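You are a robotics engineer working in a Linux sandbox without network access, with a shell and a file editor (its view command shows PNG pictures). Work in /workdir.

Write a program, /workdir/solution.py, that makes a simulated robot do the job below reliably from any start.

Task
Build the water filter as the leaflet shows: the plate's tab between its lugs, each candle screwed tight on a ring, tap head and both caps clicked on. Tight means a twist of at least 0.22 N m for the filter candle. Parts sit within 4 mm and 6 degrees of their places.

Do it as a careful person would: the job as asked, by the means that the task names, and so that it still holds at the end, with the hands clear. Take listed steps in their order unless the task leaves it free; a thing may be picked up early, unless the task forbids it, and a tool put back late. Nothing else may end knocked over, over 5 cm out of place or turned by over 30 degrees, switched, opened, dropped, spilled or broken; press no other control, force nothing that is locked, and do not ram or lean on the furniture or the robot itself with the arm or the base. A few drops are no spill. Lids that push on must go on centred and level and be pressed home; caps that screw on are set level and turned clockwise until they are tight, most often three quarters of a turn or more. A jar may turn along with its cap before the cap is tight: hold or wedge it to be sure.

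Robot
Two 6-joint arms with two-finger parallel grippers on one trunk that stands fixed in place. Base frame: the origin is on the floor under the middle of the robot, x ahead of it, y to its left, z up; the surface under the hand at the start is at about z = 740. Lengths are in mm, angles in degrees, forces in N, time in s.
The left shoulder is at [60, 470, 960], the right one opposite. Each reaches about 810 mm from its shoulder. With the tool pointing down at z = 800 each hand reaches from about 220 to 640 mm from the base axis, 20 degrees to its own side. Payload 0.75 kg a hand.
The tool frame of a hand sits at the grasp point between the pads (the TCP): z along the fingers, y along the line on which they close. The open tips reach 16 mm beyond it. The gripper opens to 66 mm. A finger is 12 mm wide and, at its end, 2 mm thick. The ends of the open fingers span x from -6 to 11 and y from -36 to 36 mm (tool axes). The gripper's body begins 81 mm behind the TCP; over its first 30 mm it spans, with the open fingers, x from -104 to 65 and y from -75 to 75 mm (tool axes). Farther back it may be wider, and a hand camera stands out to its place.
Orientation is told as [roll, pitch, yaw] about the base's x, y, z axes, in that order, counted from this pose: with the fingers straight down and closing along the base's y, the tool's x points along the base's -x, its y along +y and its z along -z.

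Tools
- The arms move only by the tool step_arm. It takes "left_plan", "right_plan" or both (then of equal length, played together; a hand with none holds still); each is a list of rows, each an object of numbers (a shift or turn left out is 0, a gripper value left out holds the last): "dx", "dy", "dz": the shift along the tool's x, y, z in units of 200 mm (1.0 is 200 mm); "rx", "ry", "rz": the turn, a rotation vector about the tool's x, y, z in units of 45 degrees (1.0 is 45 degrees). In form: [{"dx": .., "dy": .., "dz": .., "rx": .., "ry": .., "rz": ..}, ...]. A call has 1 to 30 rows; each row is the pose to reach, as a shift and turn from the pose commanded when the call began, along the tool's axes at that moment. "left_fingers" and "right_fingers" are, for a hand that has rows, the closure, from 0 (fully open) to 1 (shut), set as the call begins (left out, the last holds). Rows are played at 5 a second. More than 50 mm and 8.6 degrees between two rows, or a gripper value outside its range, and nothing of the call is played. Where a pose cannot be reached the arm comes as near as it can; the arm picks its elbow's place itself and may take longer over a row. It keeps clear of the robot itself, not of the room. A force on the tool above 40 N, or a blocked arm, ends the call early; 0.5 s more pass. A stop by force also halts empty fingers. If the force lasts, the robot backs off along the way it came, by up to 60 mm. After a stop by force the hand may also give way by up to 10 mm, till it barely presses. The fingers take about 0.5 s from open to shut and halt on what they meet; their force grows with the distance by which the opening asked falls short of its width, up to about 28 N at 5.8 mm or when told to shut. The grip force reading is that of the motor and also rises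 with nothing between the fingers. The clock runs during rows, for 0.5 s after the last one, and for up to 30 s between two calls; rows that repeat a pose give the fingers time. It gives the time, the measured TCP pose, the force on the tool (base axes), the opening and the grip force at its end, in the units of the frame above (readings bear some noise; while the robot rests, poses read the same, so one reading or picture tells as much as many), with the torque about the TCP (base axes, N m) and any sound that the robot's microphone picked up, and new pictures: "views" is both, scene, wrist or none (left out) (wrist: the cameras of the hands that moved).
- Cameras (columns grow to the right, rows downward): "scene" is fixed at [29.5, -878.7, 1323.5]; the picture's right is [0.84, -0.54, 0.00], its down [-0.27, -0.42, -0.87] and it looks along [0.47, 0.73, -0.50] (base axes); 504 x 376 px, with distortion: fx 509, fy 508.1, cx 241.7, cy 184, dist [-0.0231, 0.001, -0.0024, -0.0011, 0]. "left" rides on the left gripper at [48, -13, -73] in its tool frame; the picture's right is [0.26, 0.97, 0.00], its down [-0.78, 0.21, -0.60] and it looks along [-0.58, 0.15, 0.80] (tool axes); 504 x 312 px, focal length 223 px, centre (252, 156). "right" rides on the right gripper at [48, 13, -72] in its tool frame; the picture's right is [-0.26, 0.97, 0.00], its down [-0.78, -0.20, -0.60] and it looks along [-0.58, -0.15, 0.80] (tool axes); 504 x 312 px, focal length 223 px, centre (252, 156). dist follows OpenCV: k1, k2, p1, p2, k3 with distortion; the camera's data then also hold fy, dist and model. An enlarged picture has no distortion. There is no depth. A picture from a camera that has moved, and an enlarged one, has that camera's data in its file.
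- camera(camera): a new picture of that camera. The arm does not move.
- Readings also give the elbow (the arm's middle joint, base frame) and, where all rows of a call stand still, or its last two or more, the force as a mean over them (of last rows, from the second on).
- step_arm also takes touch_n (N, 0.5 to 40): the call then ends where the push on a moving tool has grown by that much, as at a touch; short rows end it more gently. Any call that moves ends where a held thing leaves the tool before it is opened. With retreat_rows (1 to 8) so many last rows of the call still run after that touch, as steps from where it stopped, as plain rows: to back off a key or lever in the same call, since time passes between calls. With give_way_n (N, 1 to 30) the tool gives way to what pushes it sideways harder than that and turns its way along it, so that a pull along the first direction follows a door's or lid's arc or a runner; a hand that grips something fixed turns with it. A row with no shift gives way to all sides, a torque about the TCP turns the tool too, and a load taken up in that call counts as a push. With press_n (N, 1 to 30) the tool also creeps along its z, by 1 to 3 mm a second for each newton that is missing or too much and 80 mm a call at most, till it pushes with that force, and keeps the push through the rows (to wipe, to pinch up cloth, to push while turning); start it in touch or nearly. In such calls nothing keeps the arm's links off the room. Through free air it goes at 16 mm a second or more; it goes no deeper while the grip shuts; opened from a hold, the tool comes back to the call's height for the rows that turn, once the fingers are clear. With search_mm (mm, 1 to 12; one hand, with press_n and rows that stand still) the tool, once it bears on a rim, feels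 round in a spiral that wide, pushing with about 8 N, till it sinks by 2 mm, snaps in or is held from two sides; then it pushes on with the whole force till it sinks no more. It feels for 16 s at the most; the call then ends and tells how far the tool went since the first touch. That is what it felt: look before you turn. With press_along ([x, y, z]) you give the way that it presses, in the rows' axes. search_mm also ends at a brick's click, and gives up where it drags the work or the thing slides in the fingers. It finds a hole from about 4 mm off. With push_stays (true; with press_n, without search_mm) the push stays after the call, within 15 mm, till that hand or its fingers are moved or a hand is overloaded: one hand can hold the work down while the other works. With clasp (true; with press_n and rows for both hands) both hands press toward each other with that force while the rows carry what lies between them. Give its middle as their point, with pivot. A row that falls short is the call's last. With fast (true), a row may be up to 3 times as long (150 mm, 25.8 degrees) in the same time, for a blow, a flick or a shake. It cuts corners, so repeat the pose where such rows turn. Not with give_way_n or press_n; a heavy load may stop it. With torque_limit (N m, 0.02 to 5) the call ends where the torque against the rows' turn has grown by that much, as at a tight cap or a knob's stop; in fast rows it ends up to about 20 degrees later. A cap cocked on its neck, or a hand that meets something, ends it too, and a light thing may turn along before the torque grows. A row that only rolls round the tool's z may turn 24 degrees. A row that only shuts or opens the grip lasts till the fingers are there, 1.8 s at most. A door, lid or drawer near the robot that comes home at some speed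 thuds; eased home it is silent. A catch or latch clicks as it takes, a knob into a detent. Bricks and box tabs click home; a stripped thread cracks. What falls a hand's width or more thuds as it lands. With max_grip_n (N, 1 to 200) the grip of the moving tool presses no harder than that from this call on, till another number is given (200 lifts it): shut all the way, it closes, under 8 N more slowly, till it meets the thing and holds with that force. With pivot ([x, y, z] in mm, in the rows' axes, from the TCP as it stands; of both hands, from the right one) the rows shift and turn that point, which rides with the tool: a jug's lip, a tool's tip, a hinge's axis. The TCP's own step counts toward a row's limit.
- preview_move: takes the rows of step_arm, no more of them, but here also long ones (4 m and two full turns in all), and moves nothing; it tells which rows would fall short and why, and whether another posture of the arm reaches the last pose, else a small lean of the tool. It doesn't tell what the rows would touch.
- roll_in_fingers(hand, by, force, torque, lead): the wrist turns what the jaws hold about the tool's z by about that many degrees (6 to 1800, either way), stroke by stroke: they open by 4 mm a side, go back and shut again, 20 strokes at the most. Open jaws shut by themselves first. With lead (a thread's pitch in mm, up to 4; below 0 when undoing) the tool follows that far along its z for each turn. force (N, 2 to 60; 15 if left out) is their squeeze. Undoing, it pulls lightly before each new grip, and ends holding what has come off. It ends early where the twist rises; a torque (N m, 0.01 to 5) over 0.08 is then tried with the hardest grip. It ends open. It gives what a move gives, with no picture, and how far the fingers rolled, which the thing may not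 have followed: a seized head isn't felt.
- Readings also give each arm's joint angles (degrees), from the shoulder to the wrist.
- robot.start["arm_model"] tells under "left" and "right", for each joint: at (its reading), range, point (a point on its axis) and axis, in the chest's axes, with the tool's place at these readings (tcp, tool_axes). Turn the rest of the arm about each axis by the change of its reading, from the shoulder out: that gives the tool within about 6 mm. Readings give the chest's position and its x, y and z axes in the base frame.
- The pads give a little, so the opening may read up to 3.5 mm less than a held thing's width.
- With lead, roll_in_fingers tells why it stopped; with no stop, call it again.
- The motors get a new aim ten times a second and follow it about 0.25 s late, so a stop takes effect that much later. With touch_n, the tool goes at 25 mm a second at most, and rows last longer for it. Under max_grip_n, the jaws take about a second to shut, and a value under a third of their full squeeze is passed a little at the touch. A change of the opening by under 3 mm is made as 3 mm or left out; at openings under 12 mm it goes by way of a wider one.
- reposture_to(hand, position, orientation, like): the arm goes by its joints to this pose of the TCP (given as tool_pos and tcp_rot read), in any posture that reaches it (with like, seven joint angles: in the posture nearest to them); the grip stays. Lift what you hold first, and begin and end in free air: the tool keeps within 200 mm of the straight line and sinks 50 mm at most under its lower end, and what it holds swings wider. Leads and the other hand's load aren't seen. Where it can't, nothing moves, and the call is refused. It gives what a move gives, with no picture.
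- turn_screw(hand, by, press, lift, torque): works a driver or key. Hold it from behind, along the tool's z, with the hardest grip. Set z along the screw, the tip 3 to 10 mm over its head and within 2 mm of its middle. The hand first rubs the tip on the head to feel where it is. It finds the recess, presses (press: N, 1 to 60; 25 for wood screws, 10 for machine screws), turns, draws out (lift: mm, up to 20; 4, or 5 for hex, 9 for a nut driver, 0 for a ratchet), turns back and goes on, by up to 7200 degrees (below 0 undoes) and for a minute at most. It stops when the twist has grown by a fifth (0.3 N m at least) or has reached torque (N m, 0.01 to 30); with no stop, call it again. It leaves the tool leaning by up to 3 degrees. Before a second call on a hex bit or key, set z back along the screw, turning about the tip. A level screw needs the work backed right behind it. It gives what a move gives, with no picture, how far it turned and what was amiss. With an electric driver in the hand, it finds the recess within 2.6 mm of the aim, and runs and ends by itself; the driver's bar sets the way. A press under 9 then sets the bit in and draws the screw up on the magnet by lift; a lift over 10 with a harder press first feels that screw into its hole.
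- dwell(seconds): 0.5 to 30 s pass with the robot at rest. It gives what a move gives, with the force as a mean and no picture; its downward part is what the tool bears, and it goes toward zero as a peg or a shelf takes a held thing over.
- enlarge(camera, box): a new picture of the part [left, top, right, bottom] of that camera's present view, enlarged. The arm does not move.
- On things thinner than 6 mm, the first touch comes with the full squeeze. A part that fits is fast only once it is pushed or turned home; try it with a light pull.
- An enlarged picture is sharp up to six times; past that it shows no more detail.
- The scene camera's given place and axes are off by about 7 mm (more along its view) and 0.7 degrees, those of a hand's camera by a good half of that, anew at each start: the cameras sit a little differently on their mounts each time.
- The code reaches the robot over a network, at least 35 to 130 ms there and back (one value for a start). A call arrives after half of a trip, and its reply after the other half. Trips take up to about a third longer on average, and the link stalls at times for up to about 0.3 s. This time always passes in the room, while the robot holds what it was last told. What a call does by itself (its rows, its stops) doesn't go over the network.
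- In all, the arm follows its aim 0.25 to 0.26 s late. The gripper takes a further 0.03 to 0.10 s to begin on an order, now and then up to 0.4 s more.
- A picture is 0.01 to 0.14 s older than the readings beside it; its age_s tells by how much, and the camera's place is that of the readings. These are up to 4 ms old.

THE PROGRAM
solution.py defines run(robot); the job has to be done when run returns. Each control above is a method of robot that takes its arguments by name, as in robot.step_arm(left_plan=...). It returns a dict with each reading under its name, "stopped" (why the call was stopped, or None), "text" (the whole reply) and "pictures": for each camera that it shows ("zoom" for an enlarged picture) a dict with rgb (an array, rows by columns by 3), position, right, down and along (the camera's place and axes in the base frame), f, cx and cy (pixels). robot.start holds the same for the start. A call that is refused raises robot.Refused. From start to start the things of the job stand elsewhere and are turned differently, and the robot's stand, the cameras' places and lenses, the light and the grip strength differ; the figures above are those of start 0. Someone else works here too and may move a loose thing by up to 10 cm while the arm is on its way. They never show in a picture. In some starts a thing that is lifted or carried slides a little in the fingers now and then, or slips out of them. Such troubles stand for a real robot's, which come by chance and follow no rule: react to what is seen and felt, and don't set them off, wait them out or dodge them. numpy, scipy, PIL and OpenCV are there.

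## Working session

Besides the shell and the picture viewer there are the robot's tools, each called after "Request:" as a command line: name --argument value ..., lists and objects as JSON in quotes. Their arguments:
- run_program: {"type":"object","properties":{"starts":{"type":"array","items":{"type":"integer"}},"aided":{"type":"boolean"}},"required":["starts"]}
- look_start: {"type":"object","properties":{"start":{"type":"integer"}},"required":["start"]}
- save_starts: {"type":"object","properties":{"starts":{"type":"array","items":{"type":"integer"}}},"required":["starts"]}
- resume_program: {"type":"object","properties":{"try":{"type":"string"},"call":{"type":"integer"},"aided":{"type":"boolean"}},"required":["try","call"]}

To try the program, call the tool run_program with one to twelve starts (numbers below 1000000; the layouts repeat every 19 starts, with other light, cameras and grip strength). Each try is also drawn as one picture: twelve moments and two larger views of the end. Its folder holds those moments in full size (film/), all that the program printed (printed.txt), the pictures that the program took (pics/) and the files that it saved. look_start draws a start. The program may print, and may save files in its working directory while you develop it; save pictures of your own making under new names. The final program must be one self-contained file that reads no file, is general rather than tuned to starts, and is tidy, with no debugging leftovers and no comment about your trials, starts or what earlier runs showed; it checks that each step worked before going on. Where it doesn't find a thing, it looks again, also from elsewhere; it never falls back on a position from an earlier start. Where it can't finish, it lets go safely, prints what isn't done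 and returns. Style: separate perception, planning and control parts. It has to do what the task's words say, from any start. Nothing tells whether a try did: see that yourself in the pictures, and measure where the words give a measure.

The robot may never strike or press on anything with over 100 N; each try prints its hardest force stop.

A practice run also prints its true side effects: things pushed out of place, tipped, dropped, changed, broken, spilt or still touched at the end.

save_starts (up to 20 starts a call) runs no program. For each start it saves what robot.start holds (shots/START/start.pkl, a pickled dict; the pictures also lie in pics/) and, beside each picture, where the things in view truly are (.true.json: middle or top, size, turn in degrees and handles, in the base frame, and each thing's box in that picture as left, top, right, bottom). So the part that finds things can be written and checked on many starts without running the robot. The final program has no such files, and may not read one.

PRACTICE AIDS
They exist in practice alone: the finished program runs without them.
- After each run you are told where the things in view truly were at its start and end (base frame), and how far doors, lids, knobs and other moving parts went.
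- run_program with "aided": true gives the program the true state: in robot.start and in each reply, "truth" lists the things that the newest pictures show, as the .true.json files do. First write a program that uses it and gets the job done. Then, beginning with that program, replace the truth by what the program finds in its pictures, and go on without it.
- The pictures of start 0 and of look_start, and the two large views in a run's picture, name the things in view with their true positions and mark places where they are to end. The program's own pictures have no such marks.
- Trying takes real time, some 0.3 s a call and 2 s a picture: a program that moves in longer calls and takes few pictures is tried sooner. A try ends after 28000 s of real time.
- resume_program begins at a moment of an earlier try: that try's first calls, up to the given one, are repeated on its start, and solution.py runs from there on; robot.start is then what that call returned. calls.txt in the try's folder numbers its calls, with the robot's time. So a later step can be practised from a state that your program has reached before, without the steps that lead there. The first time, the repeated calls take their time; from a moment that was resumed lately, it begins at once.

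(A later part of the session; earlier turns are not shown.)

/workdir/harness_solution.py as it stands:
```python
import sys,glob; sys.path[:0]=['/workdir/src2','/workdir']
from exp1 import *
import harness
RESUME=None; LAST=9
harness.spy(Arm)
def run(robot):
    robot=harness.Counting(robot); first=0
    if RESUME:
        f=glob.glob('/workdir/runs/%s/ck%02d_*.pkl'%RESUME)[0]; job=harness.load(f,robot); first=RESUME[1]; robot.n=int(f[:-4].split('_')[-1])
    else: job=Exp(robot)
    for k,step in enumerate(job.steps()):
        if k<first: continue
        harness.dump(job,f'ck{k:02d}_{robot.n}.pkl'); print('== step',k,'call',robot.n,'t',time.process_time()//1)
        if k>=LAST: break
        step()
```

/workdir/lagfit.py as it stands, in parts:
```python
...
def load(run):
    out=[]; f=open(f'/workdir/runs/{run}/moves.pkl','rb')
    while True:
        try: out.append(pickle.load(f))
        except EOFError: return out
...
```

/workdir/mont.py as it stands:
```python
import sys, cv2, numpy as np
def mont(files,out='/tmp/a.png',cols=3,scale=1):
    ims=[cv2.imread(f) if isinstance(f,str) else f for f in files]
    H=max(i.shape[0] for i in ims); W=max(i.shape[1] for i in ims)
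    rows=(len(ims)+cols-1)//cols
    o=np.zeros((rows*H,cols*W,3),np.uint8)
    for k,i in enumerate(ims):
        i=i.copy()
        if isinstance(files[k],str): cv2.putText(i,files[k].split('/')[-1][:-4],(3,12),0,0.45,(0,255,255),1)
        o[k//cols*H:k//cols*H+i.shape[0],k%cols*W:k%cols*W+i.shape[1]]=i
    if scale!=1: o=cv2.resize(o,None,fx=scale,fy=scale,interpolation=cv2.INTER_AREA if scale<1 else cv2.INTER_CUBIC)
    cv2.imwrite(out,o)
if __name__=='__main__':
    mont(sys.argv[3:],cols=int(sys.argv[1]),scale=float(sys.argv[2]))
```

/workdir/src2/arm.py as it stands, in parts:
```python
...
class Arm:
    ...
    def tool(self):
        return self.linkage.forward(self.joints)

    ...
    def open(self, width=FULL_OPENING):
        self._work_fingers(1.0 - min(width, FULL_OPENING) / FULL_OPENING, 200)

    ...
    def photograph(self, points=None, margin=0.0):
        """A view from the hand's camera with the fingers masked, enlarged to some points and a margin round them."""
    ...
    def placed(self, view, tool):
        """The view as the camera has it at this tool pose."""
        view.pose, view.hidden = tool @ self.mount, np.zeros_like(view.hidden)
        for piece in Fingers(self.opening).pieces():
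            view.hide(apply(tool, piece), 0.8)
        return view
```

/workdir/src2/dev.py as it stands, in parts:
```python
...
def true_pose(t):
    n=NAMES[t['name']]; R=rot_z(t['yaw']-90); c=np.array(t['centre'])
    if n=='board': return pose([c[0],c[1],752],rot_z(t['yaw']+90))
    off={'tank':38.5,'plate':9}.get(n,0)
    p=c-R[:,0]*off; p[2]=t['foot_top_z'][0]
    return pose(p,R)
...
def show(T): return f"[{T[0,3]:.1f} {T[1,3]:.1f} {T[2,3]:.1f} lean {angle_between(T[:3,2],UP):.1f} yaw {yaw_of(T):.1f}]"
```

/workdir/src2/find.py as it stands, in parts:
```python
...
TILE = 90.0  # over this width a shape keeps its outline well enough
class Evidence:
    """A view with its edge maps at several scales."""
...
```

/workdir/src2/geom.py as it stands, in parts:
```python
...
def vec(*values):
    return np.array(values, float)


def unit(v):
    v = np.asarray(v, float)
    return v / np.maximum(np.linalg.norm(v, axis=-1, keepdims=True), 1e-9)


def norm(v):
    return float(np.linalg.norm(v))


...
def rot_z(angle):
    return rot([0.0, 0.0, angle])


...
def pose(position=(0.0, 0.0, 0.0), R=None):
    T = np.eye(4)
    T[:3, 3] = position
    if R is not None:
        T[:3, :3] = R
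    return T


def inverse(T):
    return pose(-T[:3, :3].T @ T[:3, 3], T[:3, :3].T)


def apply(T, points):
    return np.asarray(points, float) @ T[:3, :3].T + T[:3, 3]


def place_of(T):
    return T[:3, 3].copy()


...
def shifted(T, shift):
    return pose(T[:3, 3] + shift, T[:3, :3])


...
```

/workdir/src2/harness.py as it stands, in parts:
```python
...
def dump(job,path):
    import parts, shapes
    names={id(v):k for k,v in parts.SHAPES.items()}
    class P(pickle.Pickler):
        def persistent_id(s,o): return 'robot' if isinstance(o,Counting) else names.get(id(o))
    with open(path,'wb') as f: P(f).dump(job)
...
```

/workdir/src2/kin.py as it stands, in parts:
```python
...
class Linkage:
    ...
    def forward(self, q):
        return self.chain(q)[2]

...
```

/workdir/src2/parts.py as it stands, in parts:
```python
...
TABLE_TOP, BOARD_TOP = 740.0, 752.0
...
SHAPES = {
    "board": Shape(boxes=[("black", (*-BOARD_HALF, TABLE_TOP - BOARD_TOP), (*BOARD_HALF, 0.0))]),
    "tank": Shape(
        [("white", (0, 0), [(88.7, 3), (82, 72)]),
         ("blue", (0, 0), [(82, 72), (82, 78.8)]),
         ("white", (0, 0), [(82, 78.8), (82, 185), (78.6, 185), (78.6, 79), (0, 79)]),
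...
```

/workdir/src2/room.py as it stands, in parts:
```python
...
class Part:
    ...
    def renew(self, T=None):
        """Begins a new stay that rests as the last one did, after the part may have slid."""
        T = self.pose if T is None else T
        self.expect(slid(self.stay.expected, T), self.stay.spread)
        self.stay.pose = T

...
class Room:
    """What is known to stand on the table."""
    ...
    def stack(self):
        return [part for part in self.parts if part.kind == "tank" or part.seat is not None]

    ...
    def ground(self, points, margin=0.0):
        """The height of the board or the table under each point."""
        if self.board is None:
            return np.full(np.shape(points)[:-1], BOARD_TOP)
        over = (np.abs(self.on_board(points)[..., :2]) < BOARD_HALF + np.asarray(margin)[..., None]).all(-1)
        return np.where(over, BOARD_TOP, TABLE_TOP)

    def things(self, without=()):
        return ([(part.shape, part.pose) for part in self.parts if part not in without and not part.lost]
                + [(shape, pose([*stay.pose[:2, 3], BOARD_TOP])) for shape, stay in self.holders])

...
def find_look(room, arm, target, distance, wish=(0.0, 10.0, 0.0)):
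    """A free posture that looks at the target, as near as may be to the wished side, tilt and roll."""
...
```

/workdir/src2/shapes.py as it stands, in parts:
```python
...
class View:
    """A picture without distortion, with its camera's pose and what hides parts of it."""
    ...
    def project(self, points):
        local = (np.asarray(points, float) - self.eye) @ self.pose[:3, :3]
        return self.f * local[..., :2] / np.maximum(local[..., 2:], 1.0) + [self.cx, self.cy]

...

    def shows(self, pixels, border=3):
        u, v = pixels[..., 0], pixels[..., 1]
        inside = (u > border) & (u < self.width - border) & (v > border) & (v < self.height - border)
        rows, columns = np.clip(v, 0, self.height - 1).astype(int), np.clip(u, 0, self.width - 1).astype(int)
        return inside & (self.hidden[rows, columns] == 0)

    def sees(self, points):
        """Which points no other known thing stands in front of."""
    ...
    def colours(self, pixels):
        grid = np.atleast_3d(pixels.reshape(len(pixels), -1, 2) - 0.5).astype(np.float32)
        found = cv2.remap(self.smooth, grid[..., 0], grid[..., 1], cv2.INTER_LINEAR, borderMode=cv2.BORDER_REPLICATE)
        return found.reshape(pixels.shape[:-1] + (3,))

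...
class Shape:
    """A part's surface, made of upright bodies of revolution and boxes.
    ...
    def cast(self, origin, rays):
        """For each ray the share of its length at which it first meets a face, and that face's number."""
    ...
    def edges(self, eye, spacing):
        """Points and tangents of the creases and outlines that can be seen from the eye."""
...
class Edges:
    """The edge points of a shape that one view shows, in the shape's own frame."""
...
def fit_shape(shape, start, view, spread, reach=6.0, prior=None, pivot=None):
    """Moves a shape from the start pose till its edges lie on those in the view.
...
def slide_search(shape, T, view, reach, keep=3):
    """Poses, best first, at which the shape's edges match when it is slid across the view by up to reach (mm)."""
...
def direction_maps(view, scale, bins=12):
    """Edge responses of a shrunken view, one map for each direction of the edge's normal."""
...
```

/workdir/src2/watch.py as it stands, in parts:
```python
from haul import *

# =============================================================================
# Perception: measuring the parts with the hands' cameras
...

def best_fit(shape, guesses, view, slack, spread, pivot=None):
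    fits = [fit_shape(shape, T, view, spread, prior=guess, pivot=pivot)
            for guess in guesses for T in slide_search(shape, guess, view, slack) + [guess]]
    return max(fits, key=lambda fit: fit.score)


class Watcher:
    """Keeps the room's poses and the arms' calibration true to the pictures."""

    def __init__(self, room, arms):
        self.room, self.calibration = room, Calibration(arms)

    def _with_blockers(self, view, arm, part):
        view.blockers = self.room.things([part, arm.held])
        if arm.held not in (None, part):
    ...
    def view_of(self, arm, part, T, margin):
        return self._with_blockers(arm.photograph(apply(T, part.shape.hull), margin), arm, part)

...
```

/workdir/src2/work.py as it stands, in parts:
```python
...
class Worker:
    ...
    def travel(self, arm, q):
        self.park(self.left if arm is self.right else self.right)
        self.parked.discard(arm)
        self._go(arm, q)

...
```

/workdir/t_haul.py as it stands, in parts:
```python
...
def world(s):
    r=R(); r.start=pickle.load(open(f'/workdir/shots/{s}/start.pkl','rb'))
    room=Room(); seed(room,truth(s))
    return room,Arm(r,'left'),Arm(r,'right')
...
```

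View /tmp/a.png

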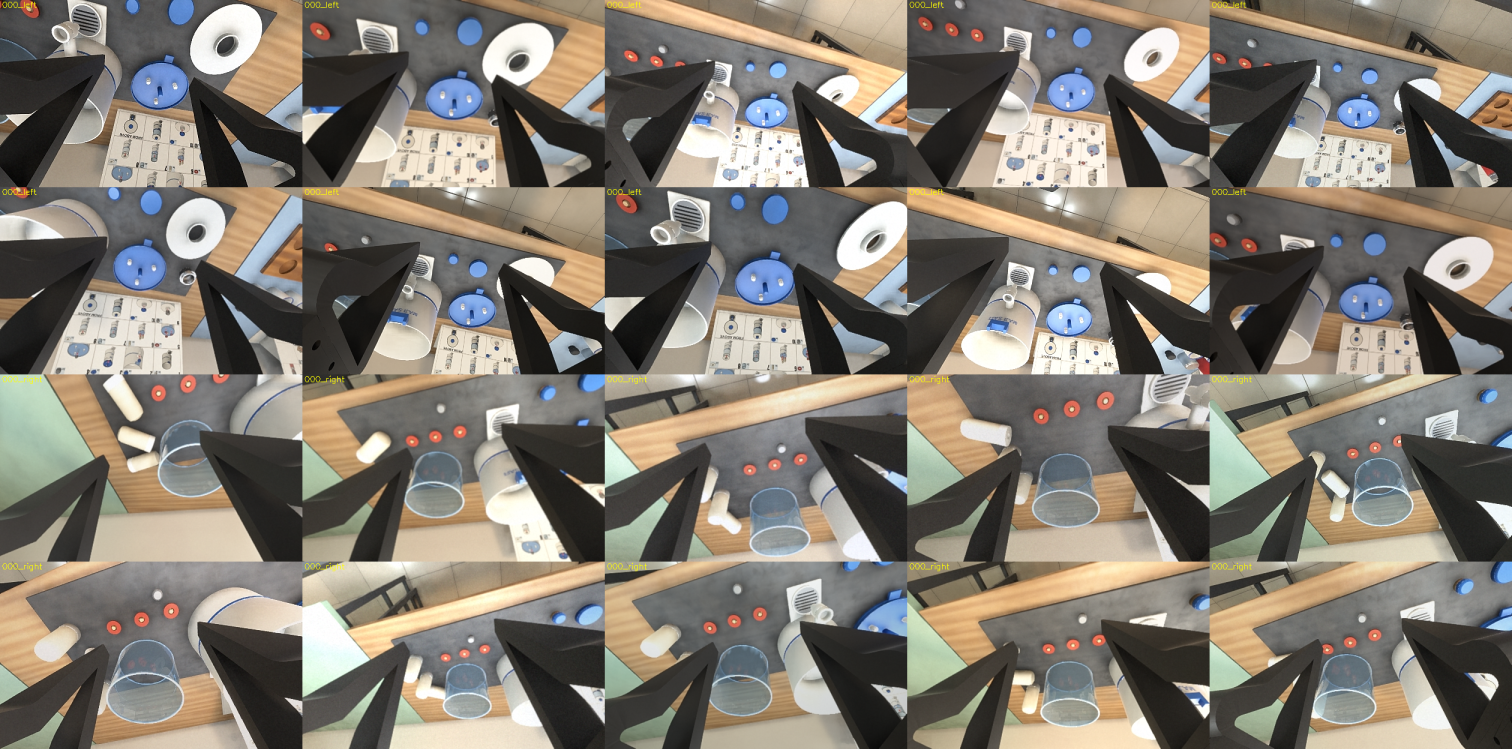

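```bash
cd /workdir; cat >> src2/find.py <<'EOF'


def candidates(evidence, shape, rests, ground, low, high, count):
    """The best poses for a shape between two corners on the table, each with its score.

    rests are poses of the shape on the level z = 0; ground gives the height of that level at a place.
    """
    step = float(np.clip(shape.size / 12.0, 2.0, 8.0))
    spots = np.stack(np.meshgrid(np.arange(low[0], high[0], step), np.arange(low[1], high[1], step), [0.0]), -1)[:, :, 0]
    spots[..., 2] = ground(spots)
    scores, side = np.zeros((len(rests),) + spots.shape[:2]), int(TILE / step)
    for row in range(0, spots.shape[0], side):
        for column in range(0, spots.shape[1], side):
            tile = spots[row:row + side, column:column + side]
            middle = tile.mean((0, 1))
            for k, rest in enumerate(rests):
                votes = [e.votes(shape, shifted(rest, middle), tile.reshape(-1, 3) - middle, step) for e in evidence]
                response, share = sum(vote[0] for vote in votes), sum(vote[1] for vote in votes)
                scores[k, row:row + side, column:column + side].flat = response / (share + 0.4)
    best, found = scores.max(0), []
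    for _ in range(count):
        row, column = np.unravel_index(best.argmax(), best.shape)
        found.append((float(best[row, column]), shifted(rests[scores[:, row, column].argmax()], spots[row, column])))
        best[np.linalg.norm(spots - spots[row, column], axis=2) < 0.4 * shape.size + 6.0] = 0.0
    return found
EOF
cat > src2/exp2.py <<'EOF'
from exp1 import *
from find import *
import exp1
FOG=Shape(boxes=[("",(230,-800,700),(1000,800,955))])
_obs=Room.obstacles
Room.obstacles=lambda self,without=():_obs(self,without)+([(FOG,pose())] if self.board is None else [])
def find_tank(ev):
    sh=SHAPES['tank']; g=lambda p:BOARD_TOP
    out=[]
    for sc,T in candidates(ev,sh,[pose(R=rot_z(a)) for a in range(0,360,90)],g,(300,-350),(800,350),2):
        p=place_of(T); out+=candidates(ev,sh,[pose(R=rot_z(a)) for a in range(0,360,8)],g,p-17,p+17,1)
    print([(round(s,2),show(T)) for s,T in out]); return max(out,key=lambda o:o[0])[1]
class Sv(Worker):
    def __init__(s,robot): super().__init__(robot); s.robot=robot
    def go(s):
        room=s.room; shots=[]; tank=None
        def snap(arm):
            v=arm.photograph(); shots.append(dict(side=arm.side,joints=arm.joints,opening=arm.opening,view=v,truth=s.robot.camera(camera=arm.side)['truth'] if len(shots)%4==0 else None)); return v
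        for arm in (s.right,s.left):
            sgn=np.sign(arm.linkage.shoulder[1])
            if tank is None:
                s.travel(arm,find_look(room,arm,vec(550,0,820),400,(0,10,0)))
                tank=Part('tank',find_tank([Evidence(snap(arm))]),STANDING); room.parts.append(tank)
            for wish,dist in (((0,10,0),330),((-30,20,70),300),((30,30,-70),300),((20,10,130),330),((-20,10,-130),330)):
                s.travel(arm,find_look(room,arm,apply(tank.pose,[30,0,120]),dist,wish))
                view=s.watcher.view_of(arm,tank,tank.pose,40); fit=watch.best_fit(tank.shape,[tank.pose],view,40,[30,30,30,5,5,8]); s.watcher.calibration.add(arm,tank.stay,fit)
                snap(arm)
            for x,y,wish in ((420,110,(0,0,0)),(620,130,(0,20,0)),(620,300,(0,20,0)),(420,280,(0,0,0)),(420,450,(0,0,0)),(620,450,(0,20,0))):
                s.travel(arm,find_look(room,arm,vec(x,sgn*y,760),330,wish)); snap(arm); print(arm.side,place_of(arm.tool),place_of(arm.tool@arm.mount))
            print(arm.errors)
        for d in shots:
            arm=getattr(s,d['side']); arm.placed(d['view'],arm.linkage.forward(d['joints'])); d['view'].smooth=None
        pickle.dump(dict(shots=shots,tank=tank.pose,truth0=s.robot.start['truth']),open('survey.pkl','wb'))
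EOF
cp solution.py harness_solution.py
cat > solution.py <<'EOF'
import sys,glob; sys.path[:0]=['/workdir/src2','/workdir']
from exp2 import *
def run(robot):
    import contextlib,traceback
    with open('log.txt','w') as f, contextlib.redirect_stdout(f):
        try: Sv(robot).go()
        except Exception: traceback.print_exc(file=f)
EOF
```

```text
(no output)
```

Request:
run_program --starts '[0,7]' --aided true

```text
start 0: the program ran to its end; ended at 105 s after 70 calls; force stops 0; side effects: none; picture: runs/033_start0/film.png
truly, at the start (base frame, mm): filter tank middle [483.0, -94.0, 848.0], turned -88.0 degrees; candle plate middle [514.0, 113.0, 780.0], turned -88.0 degrees; sealing ring middle [401.0, -212.0, 762.0], turned -88.0 degrees; sealing ring middle [403.0, -282.0, 762.0], turned -88.0 degrees; sealing ring middle [406.0, -352.0, 762.0], turned -88.0 degrees; filter barrel middle [571.0, -299.0, 819.0], turned -92.0 degrees; filter lid middle [359.0, 232.0, 766.0], turned -88.0 degrees; strainer cup middle [581.0, 346.0, 768.0], turned 53.0 degrees; filter candle middle [589.0, -439.0, 776.0], turned 11.0 degrees; filter candle middle [505.0, -441.0, 776.0], turned -34.0 degrees; filter candle middle [400.0, -433.0, 776.0], turned 108.0 degrees; dust cap middle [320.0, 97.0, 760.0], turned -13.0 degrees; tap head middle [338.0, -4.0, 766.0], turned -88.0 degrees; vent cap middle [351.0, -246.0, 761.0], turned -16.0 degrees; black work board middle [451.0, -95.0, 754.0], turned -88.0 degrees
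truly, at the end (base frame, mm): filter tank middle [483.0, -94.0, 848.0], turned -88.0 degrees; candle plate middle [514.0, 113.0, 780.0], turned -88.0 degrees; sealing ring middle [401.0, -212.0, 762.0], turned -88.0 degrees; sealing ring middle [403.0, -282.0, 762.0], turned -88.0 degrees; sealing ring middle [406.0, -352.0, 762.0], turned -88.0 degrees; filter barrel middle [571.0, -299.0, 819.0], turned -92.0 degrees; filter lid middle [359.0, 232.0, 766.0], turned -88.0 degrees; strainer cup middle [581.0, 346.0, 768.0], turned 53.0 degrees; filter candle middle [589.0, -439.0, 776.0], turned 11.0 degrees; filter candle middle [505.0, -441.0, 776.0], turned -34.0 degrees; filter candle middle [400.0, -433.0, 776.0], turned 108.0 degrees; dust cap middle [320.0, 97.0, 760.0], turned -13.0 degrees; tap head middle [338.0, -4.0, 766.0], turned -88.0 degrees; vent cap middle [351.0, -246.0, 761.0], turned -16.0 degrees; enamel tumbler middle [545.0, 685.0, 778.0], turned -90.0 degrees; flask stopper middle [645.0, 685.0, 756.0], turned -90.0 degrees

start 7: the program ran to its end; ended at 108 s after 72 calls; force stops 0; side effects: none; picture: runs/033_start7/film.png
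truly, at the start (base frame, mm): filter tank middle [587.0, 35.0, 848.0], turned -88.0 degrees; candle plate middle [618.0, 241.0, 780.0], turned -88.0 degrees; sealing ring middle [505.0, -84.0, 762.0], turned -88.0 degrees; sealing ring middle [508.0, -154.0, 762.0], turned -88.0 degrees; sealing ring middle [511.0, -224.0, 762.0], turned -88.0 degrees; filter barrel middle [644.0, -178.0, 819.0], turned -88.0 degrees; filter lid middle [462.0, 360.0, 766.0], turned -88.0 degrees; strainer cup middle [681.0, 495.0, 765.0], turned -177.0 degrees; filter candle middle [692.0, -305.0, 776.0], turned 57.0 degrees; filter candle middle [595.0, -335.0, 803.0], turned -88.0 degrees; filter candle middle [500.0, -339.0, 803.0], turned -88.0 degrees; dust cap middle [458.0, 204.0, 760.0], turned 118.0 degrees; tap head middle [442.0, 124.0, 766.0], turned -88.0 degrees; vent cap middle [457.0, -122.0, 761.0], turned 86.0 degrees; black work board middle [555.0, 33.0, 754.0], turned -88.0 degrees
truly, at the end (base frame, mm): filter tank middle [587.0, 35.0, 848.0], turned -88.0 degrees; candle plate middle [618.0, 241.0, 780.0], turned -88.0 degrees; sealing ring middle [505.0, -84.0, 762.0], turned -88.0 degrees; sealing ring middle [508.0, -154.0, 762.0], turned -88.0 degrees; sealing ring middle [511.0, -224.0, 762.0], turned -88.0 degrees; filter barrel middle [644.0, -178.0, 819.0], turned -88.0 degrees; filter lid middle [462.0, 360.0, 766.0], turned -88.0 degrees; strainer cup middle [681.0, 495.0, 765.0], turned -177.0 degrees; filter candle middle [692.0, -305.0, 776.0], turned 57.0 degrees; filter candle middle [595.0, -335.0, 803.0], turned -88.0 degrees; filter candle middle [500.0, -339.0, 803.0], turned -88.0 degrees; dust cap middle [458.0, 204.0, 760.0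], turned 118.0 degrees; tap head middle [442.0, 124.0, 766.0], turned -88.0 degrees; vent cap middle [457.0, -122.0, 761.0], turned 86.0 degrees
```

```bash
cd /workdir; for d in runs/033* runs/034*; do cat $d/log.txt | cut -c1-200; done
```

```text
[(0.34, '[507.0 -87.0 752.0 lean 0.0 yaw 8.0]'), (0.26, '[339.0 217.0 752.0 lean 0.0 yaw 72.0]')]
  m1 tank 0.55/0.81 d [-7.7 24.5  2.6  4.9  2.6  3.9]
  m2 tank 0.57/0.95 d [ 8.1 -6.3 -0.7 -1.2 -0.1 -0.8]
  m3 tank 0.41/0.91 d [ 1.4  2.3  4.8  0.8  0.5 -1.4]
  m4 tank 0.65/1.00 d [ 0.1  0.2  0.6  0.  -0.2  2.9]
  m5 tank 0.48/0.93 d [-1.5 -0.   0.   0.3  0.5  2.3]
right [ 361.  -144.9 1002.1] [ 319.7 -169.3 1067.1]
right [ 427.2 -217.5 1041.5] [ 364.6 -241.1 1086.8]
right [ 412.1 -336.2 1043.7] [ 345.3 -343.5 1088.6]
right [ 351.  -295.5 1003.6] [ 304.4 -306.3 1068.6]
right [ 351.5 -437.2 1002.7] [ 304.6 -427.6 1067.8]
right [ 410.9 -431.8 1042.1] [ 344.7 -422.1 1087.2]
[ 0.3 -0.3 -0.2 -5.7  1.   0.5 -0.8  0.4 -1.1 -0.2  0.4 -1.1 -2.6  6.1  0.1 -0.2 -0.1]
  m6 tank 0.39/0.77 d [-9.7 12.1 -0.2 -1.2  1.1 -3.3]
  m7 tank 0.42/0.87 d [-3.8 -1.3  2.  -0.5 -0.1 -0.5]
  m8 tank 0.59/0.77 d [-2.4  1.  -0.5 -0.1 -0.1 -1.4]
  m9 tank 0.39/0.96 d [ 0.1 -1.8 -0.1 -0.5 -0.3 -0.4]
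  m10 tank 0.49/0.91 d [-0.7 -0.2 -0.3 -0.1  0.1 -2.9]
left [ 393.1  114.8 1001.9] [ 360.4  131.4 1082.2]
left [ 433.2  216.2 1037.7] [ 366.6  243.2 1089. ]
left [ 418.5  336.6 1035.9] [ 347.4  346.8 1087.3]
left [ 393.8  276.6 1003.1] [ 356.8  283.3 1083. ]
left [ 396.9  438.7 1004.3] [ 360.6  429.5 1084.3]
left [ 414.7  436.7 1036.9] [ 343.8  428.1 1088.8]
[ 0.5  0.1  0.3 -1.6 -0.5  1.5  0.6 -6.2  2.1  0.5 -0.5  1.2  1.1  0.3  0.4 -0.1 -0.1]
[(0.3, '[619.0 49.0 752.0 lean 0.0 yaw 176.0]'), (0.23, '[587.0 -175.0 752.0 lean 0.0 yaw -16.0]')]
  m1 tank 0.61/0.78 d [-1.6  1.1  6.6  3.   0.5  6.4]
  m2 tank 0.62/0.97 d [ 1.  -6.4 -4.1 -1.3  0.7 -0.3]
  m3 tank 0.60/0.80 d [ 0.1  1.7  2.1  0.4 -0.   0.5]
  m4 tank 0.65/0.96 d [-0.7  1.   0.6  0.1 -0.1  0.4]
  m5 tank 0.63/0.86 d [ 0.  -0.9 -0.1 -0.1  0.1 -0.2]
right [ 391.2 -110.5 1006.4] [ 355.  -125.  1083.5]
right [ 426.9 -210.1 1035.9] [ 359.6 -232.8 1085.2]
right [ 413.3 -331.3 1036.4] [ 342.6 -336.8 1085.8]
right [ 391.9 -272.  1006.3] [ 353.3 -275.4 1083.5]
right [ 397.2 -430.2 1004.3] [ 360.8 -416.8 1081.5]
right [ 413.1 -426.6 1036.4] [ 343.1 -413.7 1085.4]
[ 0.3  0.   0.2 -2.9  1.   0.7 -0.2  0.3  0.9 -0.2  0.1  1.8 -1.7  1.3  0.   0.2  0.2]
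  m6 tank 0.67/0.76 d [11.7 28.1 -2.5  3.3 -1.2  0.9]
  m7 tank 0.69/0.75 d [-1.9 -3.  -3.1  0.   0.4 -0.2]
  m8 tank 0.65/0.94 d [ 0.8 -1.4  0.8 -0.  -0.1 -0.3]
  m9 tank 0.61/0.85 d [-0.  -0.8 -0.6 -0.1 -0.2  0.2]
  m10 tank 0.68/0.96 d [-0.9 -0.1 -0.5 -0.1  0.  -0.1]
left [ 329.9  149.2 1083.8] [ 281.9  171.2 1161. ]
left [ 432.   202.8 1034.7] [ 360.3  224.5 1090.6]
left [ 420.5  323.5 1032.9] [ 345.3  326.8 1088.4]
left [ 322.2  290.7 1081.4] [ 270.3  297.5 1159. ]
left [ 326.4  420.4 1082.5] [ 276.2  404.4 1159.8]
left [ 421.   422.  1034.9] [ 347.7  405.9 1090.6]
[-0.5  0.3 -1.2  3.6 -0.7 -1.1  0.1  0.   0.5  0.1  0.2 -5.2  2.3 -4.7  0.  -0.3 -0.1]cat: 'runs/034*/log.txt': No such file or directory
```

```bash
cd /workdir; python3 - <<'EOF'
import sys; sys.path[:0]=['/workdir/src2']
from dev import *
for s in (0,7):
    d=pickle.load(open(f'runs/033_start{s}/survey.pkl','rb'))
    for k,x in enumerate(d['shots']): cv2.imwrite(f'/tmp/s{s}_{k:02d}.png',x['view'].rgb[...,::-1])
EOF
python3 mont.py 4 0.75 /tmp/s0_00.png runs/033_start0/m001* /tmp/s0_{06,07,08,09,10,11,17,18,19,22}.png /tmp/s7_{00,08,21,22}.png
```

```text
(no output)
```

View /tmp/a.png

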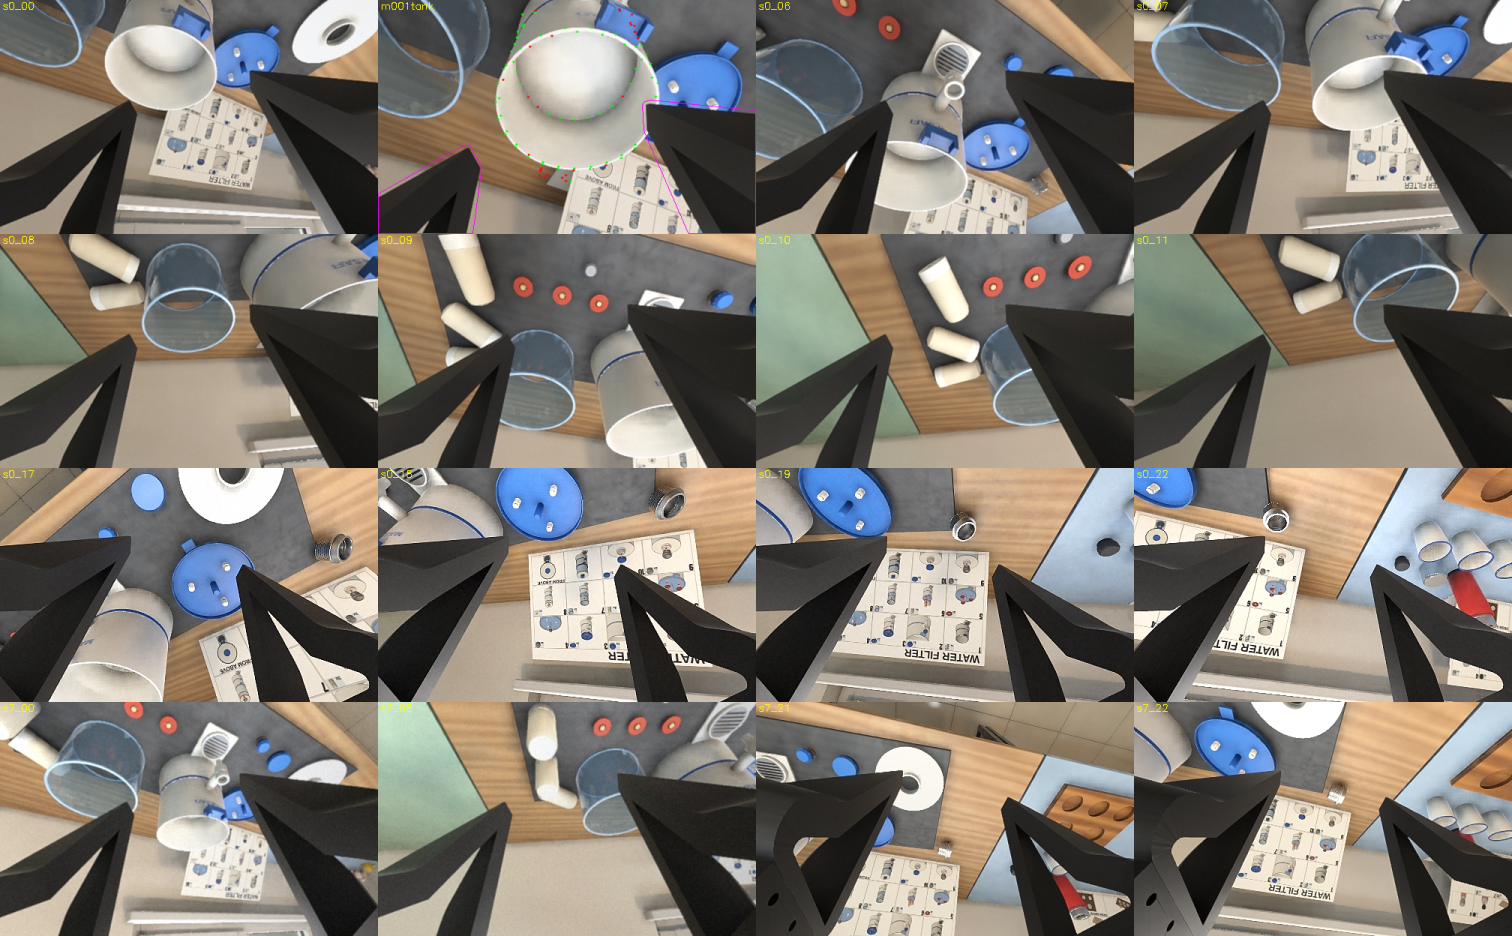

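```bash
cd /workdir; cat >> src2/find.py <<'EOF'


def face_samples(shape, T, view, across=22):
    """Colours that a view has well inside the shape's faces, with the names of those faces' colours."""
    outline = view.project(apply(T, shape.hull))
    low, high = np.maximum(outline.min(0), 0.0), np.minimum(outline.max(0), [view.width, view.height])
    pixels = np.stack(np.meshgrid(*np.linspace(low, high, across).T), -1).reshape(-1, 2)
    eye, rays = apply(inverse(T), view.eye), view.rays(pixels) @ T[:3, :3]
    depths, faces = shape.cast(eye, rays)
    keep = (faces >= 0) & view.shows(pixels)
    keep[keep] = view.sees(apply(T, eye + rays[keep] * depths[keep, None]))
    return (view.colours(pixels[keep]) if keep.any() else np.zeros((0, 3))), shape.face_colours[faces[keep]]
EOF
cat > /tmp/t2.py <<'EOF'
import sys; sys.path[:0]=['/workdir/src2','/workdir']
from t_haul import *; from find import *
import collections
S=collections.defaultdict(list)
for s in range(19):
    room,L,R=world(s); st=pickle.load(open(f'/workdir/shots/{s}/start.pkl','rb'))
    for arm in (L,R):
        v=arm.placed(View(st['pictures'][arm.side]),arm.tool)
        from watch import best_fit
        for p in room.parts:
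            if p.stay.spread[3]>1 or p.kind in('barrel',): continue
            v.blockers=room.things([p]); e=Edges(p.shape,p.pose,v)
            if len(e.points)<.7*e.total: continue
            f=best_fit(p.shape,[p.pose],v,30,[30,30,5,3,3,5])
            if f.score<.45: continue
            c,n=face_samples(p.shape,f.pose,v)
            for k in set(n):
                if (n==k).sum()>4: S[p.kind,k].append(np.median(c[n==k],0))
        c,n=face_samples(room.board.shape,room.board.pose,v); S['board',''].append(np.median(c,0))
for k,v in S.items():
    v=np.array(v); r,g,b=v.T; P=lambda x:np.percentile(x,[0,10,50,90,100]).round(2).tolist()
    print(k,len(v),'luma',np.percentile(v.mean(1),[0,10,50,90,100]).round(),'b-r',P((b-r)/(b+r+20)),'r-g',P((r-g)/(r+g+20)))
EOF
python3 /tmp/t2.py
```

```text
('plate', np.str_('blue')) 18 luma [148. 154. 167. 190. 201.] b-r [0.23, 0.24, 0.28, 0.3, 0.32] r-g [-0.14, -0.13, -0.12, -0.11, -0.1]
('plate', np.str_('white')) 18 luma [182. 186. 205. 229. 244.] b-r [-0.06, -0.01, 0.03, 0.05, 0.06] r-g [-0.03, -0.03, -0.01, 0.02, 0.04]
('ring', np.str_('red')) 74 luma [ 88. 113. 145. 166. 178.] b-r [-0.49, -0.46, -0.4, -0.32, -0.26] r-g [0.21, 0.25, 0.32, 0.37, 0.39]
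('lid', np.str_('white')) 9 luma [232. 235. 246. 251. 254.] b-r [-0.02, -0.02, -0.0, 0.01, 0.01] r-g [-0.0, -0.0, 0.0, 0.01, 0.01]
('dust cap', np.str_('blue')) 18 luma [136. 140. 158. 191. 203.] b-r [0.23, 0.28, 0.32, 0.37, 0.39] r-g [-0.21, -0.19, -0.16, -0.14, -0.12]
('tap head', np.str_('blue')) 21 luma [112. 133. 154. 177. 187.] b-r [0.25, 0.27, 0.32, 0.37, 0.39] r-g [-0.21, -0.19, -0.16, -0.13, -0.13]
('board', '') 38 luma [ 84.  91. 114. 133. 146.] b-r [-0.06, -0.03, -0.01, 0.02, 0.12] r-g [-0.08, -0.01, 0.0, 0.01, 0.02]
('vent cap', np.str_('grey')) 17 luma [ 92. 113. 173. 190. 196.] b-r [-0.06, -0.04, -0.02, 0.01, 0.02] r-g [-0.01, -0.0, 0.01, 0.02, 0.03]
('tank', np.str_('blue')) 1 luma [117. 117. 117. 117. 117.] b-r [0.17, 0.17, 0.17, 0.17, 0.17] r-g [-0.06, -0.06, -0.06, -0.06, -0.06]
('tank', np.str_('white')) 1 luma [210. 210. 210. 210. 210.] b-r [-0.04, -0.04, -0.04, -0.04, -0.04] r-g [0.02, 0.02, 0.02, 0.02, 0.02]
('candle', np.str_('beige')) 12 luma [216. 217. 230. 243. 245.] b-r [-0.09, -0.08, -0.06, -0.01, 0.02] r-g [-0.04, -0.03, 0.0, 0.03, 0.03]
('candle', np.str_('white')) 12 luma [121. 124. 145. 170. 238.] b-r [-0.1, -0.09, -0.06, 0.02, 0.07] r-g [-0.06, -0.03, 0.02, 0.04, 0.05]
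```

```bash
cd /workdir; cat > src2/find.py <<'EOF'
from parts import *

# =============================================================================
# Perception: telling a part by its edges and colours, and searching pictures for it
# =============================================================================

TILE = 90.0  # over this width a shape keeps its outline well enough


def ramp(values, zero, one):
    return np.clip((values - zero) / (one - zero), 0.0, 1.0)


def likeness(colours, name):
    """How well each colour goes with a name, from 0 to 1, under any of the usual lights."""
    red, green, blue = colours.T
    light, cool, warm = colours.mean(1), (blue - red) / (blue + red + 20.0), (red - green) / (red + green + 20.0)
    if name == "blue":
        return ramp(cool, 0.08, 0.18)
    if name == "red":
        return ramp(warm, 0.12, 0.2)
    if name in ("white", "beige"):
        return ramp(light, *((70.0, 115.0) if name == "white" else (110.0, 160.0))) * ramp(np.abs(cool), 0.28, 0.17)
    if name == "grey":
        return ramp(light, 55.0, 90.0) * ramp(np.abs(cool), 0.17, 0.1)
    return ramp(np.abs(cool), 0.4, 0.22)


def colour_match(shape, T, view):
    """How well the view has the shape's colours where its faces would show."""
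    outline = view.project(apply(T, shape.hull))
    low, high = np.maximum(outline.min(0), 0.0), np.minimum(outline.max(0), [view.width, view.height])
    pixels = np.stack(np.meshgrid(*np.linspace(low, high, 26).T), -1).reshape(-1, 2)
    eye, rays = apply(inverse(T), view.eye), view.rays(pixels) @ T[:3, :3]
    depths, faces = shape.cast(eye, rays)
    shown = (faces >= 0) & view.shows(pixels)
    shown[shown] = view.sees(apply(T, eye + rays[shown] * depths[shown, None]))
    colours, names = view.colours(pixels), np.where(shown, shape.face_colours[faces], "")
    named = [(name, names == name) for name in set(names) - {""}]
    matches = [(likeness(colours[where], name).mean(), min(where.sum(), 30)) for name, where in named]
    return 1.0 if shape.clear or not matches else float(np.average([m[0] for m in matches], weights=[m[1] for m in matches]))


def best_fit(shape, guesses, view, slack, spread, pivot=None):
    """The best fit within some slack of any of the guesses; its score counts edges and colours."""
    keep = 3 if len(guesses) < 4 else 1
    fits = [fit_shape(shape, T, view, spread, prior=guess, pivot=pivot)
            for guess in guesses for T in slide_search(shape, guess, view, slack, keep) + [guess] * (keep > 1)]
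    for fit in fits:
        fit.score *= min(1.0, 0.2 + colour_match(shape, fit.pose, view))
    return max(fits, key=lambda fit: fit.score)


class Evidence:
    """A view with its edge maps at several scales."""

    def __init__(self, view):
        self.view, self.maps = view, {}

    def votes(self, shape, T, offsets, step):
        """For the shape at pose T, shifted by each offset: its edges' mean response, and the share that is in view."""
        view, centre = self.view, apply(T, shape.centre)
        depth = view.depth(centre)
        if not 80.0 < depth < 650.0 or not view.within(view.project(centre), -(shape.size + TILE) / 2 * view.f / depth):
            return 0.0, 0.0
        points, tangents = shape.edges(apply(inverse(T), view.eye), shape.size / 6.0)
        points, tangents = apply(T, points), tangents @ T[:3, :3].T
        along_edge = view.project(points + 0.05 * tangents) - view.project(points)
        scale = 2.0 ** min(0, np.round(np.log2(1.4 * depth / (step * view.f))))
        if scale not in self.maps:
            self.maps[scale] = direction_maps(view, scale)
        maps = self.maps[scale]
        bins = np.round(np.arctan2(along_edge[:, 0], -along_edge[:, 1]) / np.pi * len(maps)).astype(int) % len(maps)
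        pixels = view.project(points + offsets[:, None])
        shown = view.shows(pixels)
        u, v = (np.where(shown[..., None], pixels, 0.0) * scale).astype(int).transpose(2, 0, 1)
        return (maps[bins, v, u] * shown).mean(1), shown.mean(1)


def candidates(evidence, shape, rests, ground, low, high, count, step=None):
    """The best poses for a shape between two corners on the table, each with its score.

    rests are poses of the shape on the level z = 0; ground gives the height of that level at any points.
    """
    step = step or float(np.clip(shape.size / 12.0, 2.5, 8.0))
    spots = np.stack(np.meshgrid(np.arange(low[0], high[0], step), np.arange(low[1], high[1], step), [0.0]), -1)[:, :, 0]
    spots[..., 2] = ground(spots)
    scores, side = np.zeros((len(rests),) + spots.shape[:2]), int(TILE / step)
    for row in range(0, spots.shape[0], side):
        for column in range(0, spots.shape[1], side):
            tile = spots[row:row + side, column:column + side]
            middle = tile.mean((0, 1))
            for k, rest in enumerate(rests):
                votes = [e.votes(shape, shifted(rest, middle), tile.reshape(-1, 3) - middle, step) for e in evidence]
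                response, share = sum(vote[0] for vote in votes), sum(vote[1] for vote in votes)
                scores[k, row:row + side, column:column + side].flat = response / (share + 0.8)
    best, found = scores.max(0), []
    for _ in range(count):
        row, column = np.unravel_index(best.argmax(), best.shape)
        found.append((float(best[row, column]), shifted(rests[scores[:, row, column].argmax()], spots[row, column])))
        best[np.linalg.norm(spots - spots[row, column], axis=2) < 0.4 * shape.size + 6.0] = 0.0
    return found


def turns_of(T, step):
    return [T @ pose(R=rot_z(angle)) for angle in np.arange(0.0, 360.0, step)]
EOF
cd src2; python3 - <<'EOF'
s=open('shapes.py').read()
s=s.replace('''    def shows(self, pixels, border=3):
        u, v = pixels[..., 0], pixels[..., 1]
        inside = (u > border) & (u < self.width - border) & (v > border) & (v < self.height - border)
        rows, columns = np.clip(v, 0, self.height - 1).astype(int), np.clip(u, 0, self.width - 1).astype(int)
        return inside & (self.hidden[rows, columns] == 0)
''','''    def within(self, pixels, border):
        u, v = pixels[..., 0], pixels[..., 1]
        return (u > border) & (u < self.width - border) & (v > border) & (v < self.height - border)

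    def shows(self, pixels, border=3):
        rows, columns = np.clip(pixels[..., 1], 0, self.height - 1), np.clip(pixels[..., 0], 0, self.width - 1)
        return self.within(pixels, border) & (self.hidden[rows.astype(int), columns.astype(int)] == 0)
''')
open('shapes.py','w').write(s)
s=open('watch.py').read()
a=s.index("def best_fit"); b=s.index("class Watcher")
s=s[:a]+s[b:]
s=s.replace("from haul import *\n","from haul import *\nfrom find import *\n")
open('watch.py','w').write(s)
s=open('exp2.py').read()
a=s.index("def find_tank"); b=s.index("class Sv")
s=s[:a]+s[b:]
s=s.replace('''                s.travel(arm,find_look(room,arm,vec(550,0,820),400,(0,10,0)))
                tank=Part('tank',find_tank([Evidence(snap(arm))]),STANDING); room.parts.append(tank)
''','''                s.travel(arm,find_look(room,arm,vec(450,0,800),480,(0,20,0)))
                found=candidates([Evidence(snap(arm))],SHAPES['tank'],turns_of(pose(),90),room.ground,(300,-350),(800,350),3); print([(round(c,2),show(T)) for c,T in found])
                tank=Part('tank',found[0][1],STANDING); room.parts.append(tank)
                s.travel(arm,find_look(room,arm,tank.centre+unit((arm.linkage.shoulder-tank.centre)*[1,1,0])*50,380,(0,10,0)))
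                view=s.watcher.view_of(arm,tank,tank.pose,70); sp=[30,30,30,5,5,8]
                fit=watch.best_fit(tank.shape,turns_of(tank.pose,90),view,40,sp)
                fs=[fit_shape(tank.shape,T,view,sp) for T in turns_of(fit.pose,12)]; print(np.array([(f.score,colour_match(tank.shape,f.pose,view)) for f in fs]).T*10)
                fit=watch.best_fit(tank.shape,turns_of(fit.pose,12),view,4,sp); tank.renew(fit.pose); print(show(fit.pose),show(true_pose(s.robot.start['truth'][0])))
''')
s=s.replace("((420,110,(0,0,0)),(620,130,(0,20,0)),(620,300,(0,20,0)),(420,280,(0,0,0)),(420,450,(0,0,0)),(620,450,(0,20,0)))","((330,110,(0,0,0)),(470,110,(0,0,0)),(610,130,(0,10,0)),(610,290,(0,10,0)),(470,280,(0,0,0)),(330,280,(0,0,0)),(330,450,(0,0,0)),(470,450,(0,0,0)),(610,450,(0,10,0)))")
s=s.replace("760),330,wish)); snap(arm); print(arm.side,place_of(arm.tool),place_of(arm.tool@arm.mount))","760),350,wish)); snap(arm)")
s=s.replace("truth=s.robot.camera(camera=arm.side)['truth'] if len(shots)%4==0 else None","truth=s.robot.last_truth")
s=s.replace("super().__init__(robot); s.robot=robot","""robot=Keep(robot); super().__init__(robot); s.robot=robot""")
s=s.replace("class Sv(","""class Keep:
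    def __init__(s,r): s.r=r
    def __getattr__(s,k): return getattr(s.r,k)
    def camera(s,**k): r=s.r.camera(**k); s.last_truth=r.get('truth'); return r
class Sv(""")
open('exp2.py','w').write(s)
EOF
```

```text
(no output)
```

Request:
run_program --starts '[0,6,2]' --aided true

```text
start 0: the program ran to its end; ended at 131 s after 78 calls; force stops 0; side effects: none; picture: runs/034_start0/film.png
truly, at the start (base frame, mm): filter tank middle [483.0, -94.0, 848.0], turned -88.0 degrees; candle plate middle [514.0, 113.0, 780.0], turned -88.0 degrees; sealing ring middle [401.0, -212.0, 762.0], turned -88.0 degrees; sealing ring middle [403.0, -282.0, 762.0], turned -88.0 degrees; sealing ring middle [406.0, -352.0, 762.0], turned -88.0 degrees; filter barrel middle [571.0, -299.0, 819.0], turned -92.0 degrees; filter lid middle [359.0, 232.0, 766.0], turned -88.0 degrees; strainer cup middle [581.0, 346.0, 768.0], turned 53.0 degrees; filter candle middle [589.0, -439.0, 776.0], turned 11.0 degrees; filter candle middle [505.0, -441.0, 776.0], turned -34.0 degrees; filter candle middle [400.0, -433.0, 776.0], turned 108.0 degrees; dust cap middle [320.0, 97.0, 760.0], turned -13.0 degrees; tap head middle [338.0, -4.0, 766.0], turned -88.0 degrees; vent cap middle [351.0, -246.0, 761.0], turned -16.0 degrees; black work board middle [451.0, -95.0, 754.0], turned -88.0 degrees
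truly, at the end (base frame, mm): filter tank middle [483.0, -94.0, 848.0], turned -88.0 degrees; candle plate middle [514.0, 113.0, 780.0], turned -88.0 degrees; sealing ring middle [401.0, -212.0, 762.0], turned -88.0 degrees; sealing ring middle [403.0, -282.0, 762.0], turned -88.0 degrees; sealing ring middle [406.0, -352.0, 762.0], turned -88.0 degrees; filter barrel middle [571.0, -299.0, 819.0], turned -92.0 degrees; filter lid middle [359.0, 232.0, 766.0], turned -88.0 degrees; strainer cup middle [581.0, 346.0, 768.0], turned 53.0 degrees; filter candle middle [589.0, -439.0, 776.0], turned 11.0 degrees; filter candle middle [505.0, -441.0, 776.0], turned -34.0 degrees; filter candle middle [400.0, -433.0, 776.0], turned 108.0 degrees; dust cap middle [320.0, 97.0, 760.0], turned -13.0 degrees; tap head middle [338.0, -4.0, 766.0], turned -88.0 degrees; vent cap middle [351.0, -246.0, 761.0], turned -16.0 degrees; enamel tumbler middle [545.0, 685.0, 778.0], turned -90.0 degrees; flask stopper middle [645.0, 685.0, 756.0], turned -90.0 degrees

start 6: the program ran to its end; ended at 128 s after 80 calls; force stops 0; side effects: none; picture: runs/034_start6/film.png
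truly, at the start (base frame, mm): filter tank middle [511.0, 59.0, 848.0], turned 87.0 degrees; candle plate middle [531.0, 260.0, 780.0], turned -93.0 degrees; sealing ring middle [390.0, -54.0, 762.0], turned -93.0 degrees; sealing ring middle [387.0, -124.0, 762.0], turned -93.0 degrees; sealing ring middle [384.0, -194.0, 762.0], turned -93.0 degrees; filter barrel middle [520.0, -160.0, 819.0], turned -93.0 degrees; filter lid middle [386.0, 392.0, 766.0], turned -93.0 degrees; strainer cup middle [528.0, 423.0, 773.0], turned -175.0 degrees; filter candle middle [553.0, -317.0, 803.0], turned -93.0 degrees; filter candle middle [465.0, -303.0, 776.0], turned -45.0 degrees; filter candle middle [363.0, -308.0, 803.0], turned -93.0 degrees; dust cap middle [344.0, 249.0, 760.0], turned -93.0 degrees; tap head middle [345.0, 158.0, 766.0], turned -93.0 degrees; vent cap middle [348.0, -73.0, 761.0], turned -92.0 degrees; black work board middle [450.0, 58.0, 754.0], turned -93.0 degrees
truly, at the end (base frame, mm): filter tank middle [511.0, 59.0, 848.0], turned 87.0 degrees; candle plate middle [531.0, 260.0, 780.0], turned -93.0 degrees; sealing ring middle [390.0, -54.0, 762.0], turned -93.0 degrees; sealing ring middle [387.0, -124.0, 762.0], turned -93.0 degrees; sealing ring middle [384.0, -194.0, 762.0], turned -93.0 degrees; filter barrel middle [520.0, -160.0, 819.0], turned -93.0 degrees; filter lid middle [386.0, 392.0, 766.0], turned -93.0 degrees; strainer cup middle [528.0, 423.0, 773.0], turned -175.0 degrees; filter candle middle [553.0, -317.0, 803.0], turned -93.0 degrees; filter candle middle [465.0, -303.0, 776.0], turned -45.0 degrees; filter candle middle [363.0, -308.0, 803.0], turned -93.0 degrees; dust cap middle [344.0, 249.0, 760.0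], turned -93.0 degrees; tap head middle [345.0, 158.0, 766.0], turned -93.0 degrees; vent cap middle [348.0, -73.0, 761.0], turned -92.0 degrees; water filter leaflet middle [781.0, 258.0, 873.0], turned -89.0 degrees; enamel tumbler middle [545.0, 735.0, 778.0], turned -90.0 degrees

start 2: the program ran to its end; ended at 134 s after 79 calls; force stops 0; side effects: none; picture: runs/034_start2/film.png
truly, at the start (base frame, mm): filter tank middle [585.0, 96.0, 848.0], turned -89.0 degrees; candle plate middle [620.0, 302.0, 780.0], turned -89.0 degrees; sealing ring middle [502.0, -21.0, 762.0], turned -89.0 degrees; sealing ring middle [503.0, -91.0, 762.0], turned -89.0 degrees; sealing ring middle [505.0, -161.0, 762.0], turned -89.0 degrees; filter barrel middle [678.0, -117.0, 819.0], turned 40.0 degrees; filter lid middle [475.0, 521.0, 765.0], turned 71.0 degrees; strainer cup middle [659.0, 490.0, 773.0], turned -22.0 degrees; filter candle middle [699.0, -288.0, 776.0], turned -162.0 degrees; filter candle middle [587.0, -274.0, 803.0], turned -89.0 degrees; filter candle middle [493.0, -277.0, 803.0], turned -89.0 degrees; dust cap middle [435.0, 277.0, 760.0], turned -89.0 degrees; tap head middle [442.0, 187.0, 766.0], turned -89.0 degrees; vent cap middle [459.0, -68.0, 761.0], turned 30.0 degrees; black work board middle [554.0, 95.0, 754.0], turned -89.0 degrees
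truly, at the end (base frame, mm): filter tank middle [585.0, 96.0, 848.0], turned -89.0 degrees; candle plate middle [620.0, 302.0, 780.0], turned -89.0 degrees; sealing ring middle [502.0, -21.0, 762.0], turned -89.0 degrees; sealing ring middle [503.0, -91.0, 762.0], turned -89.0 degrees; sealing ring middle [505.0, -161.0, 762.0], turned -89.0 degrees; filter barrel middle [678.0, -117.0, 819.0], turned 40.0 degrees; filter lid middle [475.0, 521.0, 765.0], turned 71.0 degrees; strainer cup middle [659.0, 490.0, 773.0], turned -22.0 degrees; filter candle middle [699.0, -288.0, 776.0], turned -162.0 degrees; filter candle middle [587.0, -274.0, 803.0], turned -89.0 degrees; filter candle middle [493.0, -277.0, 803.0], turned -89.0 degrees; dust cap middle [435.0, 277.0, 760.0], turned -89.0 degrees; tap head middle [442.0, 187.0, 766.0], turned -89.0 degrees; vent cap middle [459.0, -68.0, 761.0], turned 30.0 degrees; water filter leaflet middle [850.0, 363.0, 873.0], turned -90.0 degrees; black work board middle [554.0, 95.0, 754.0], turned -89.0 degrees
```

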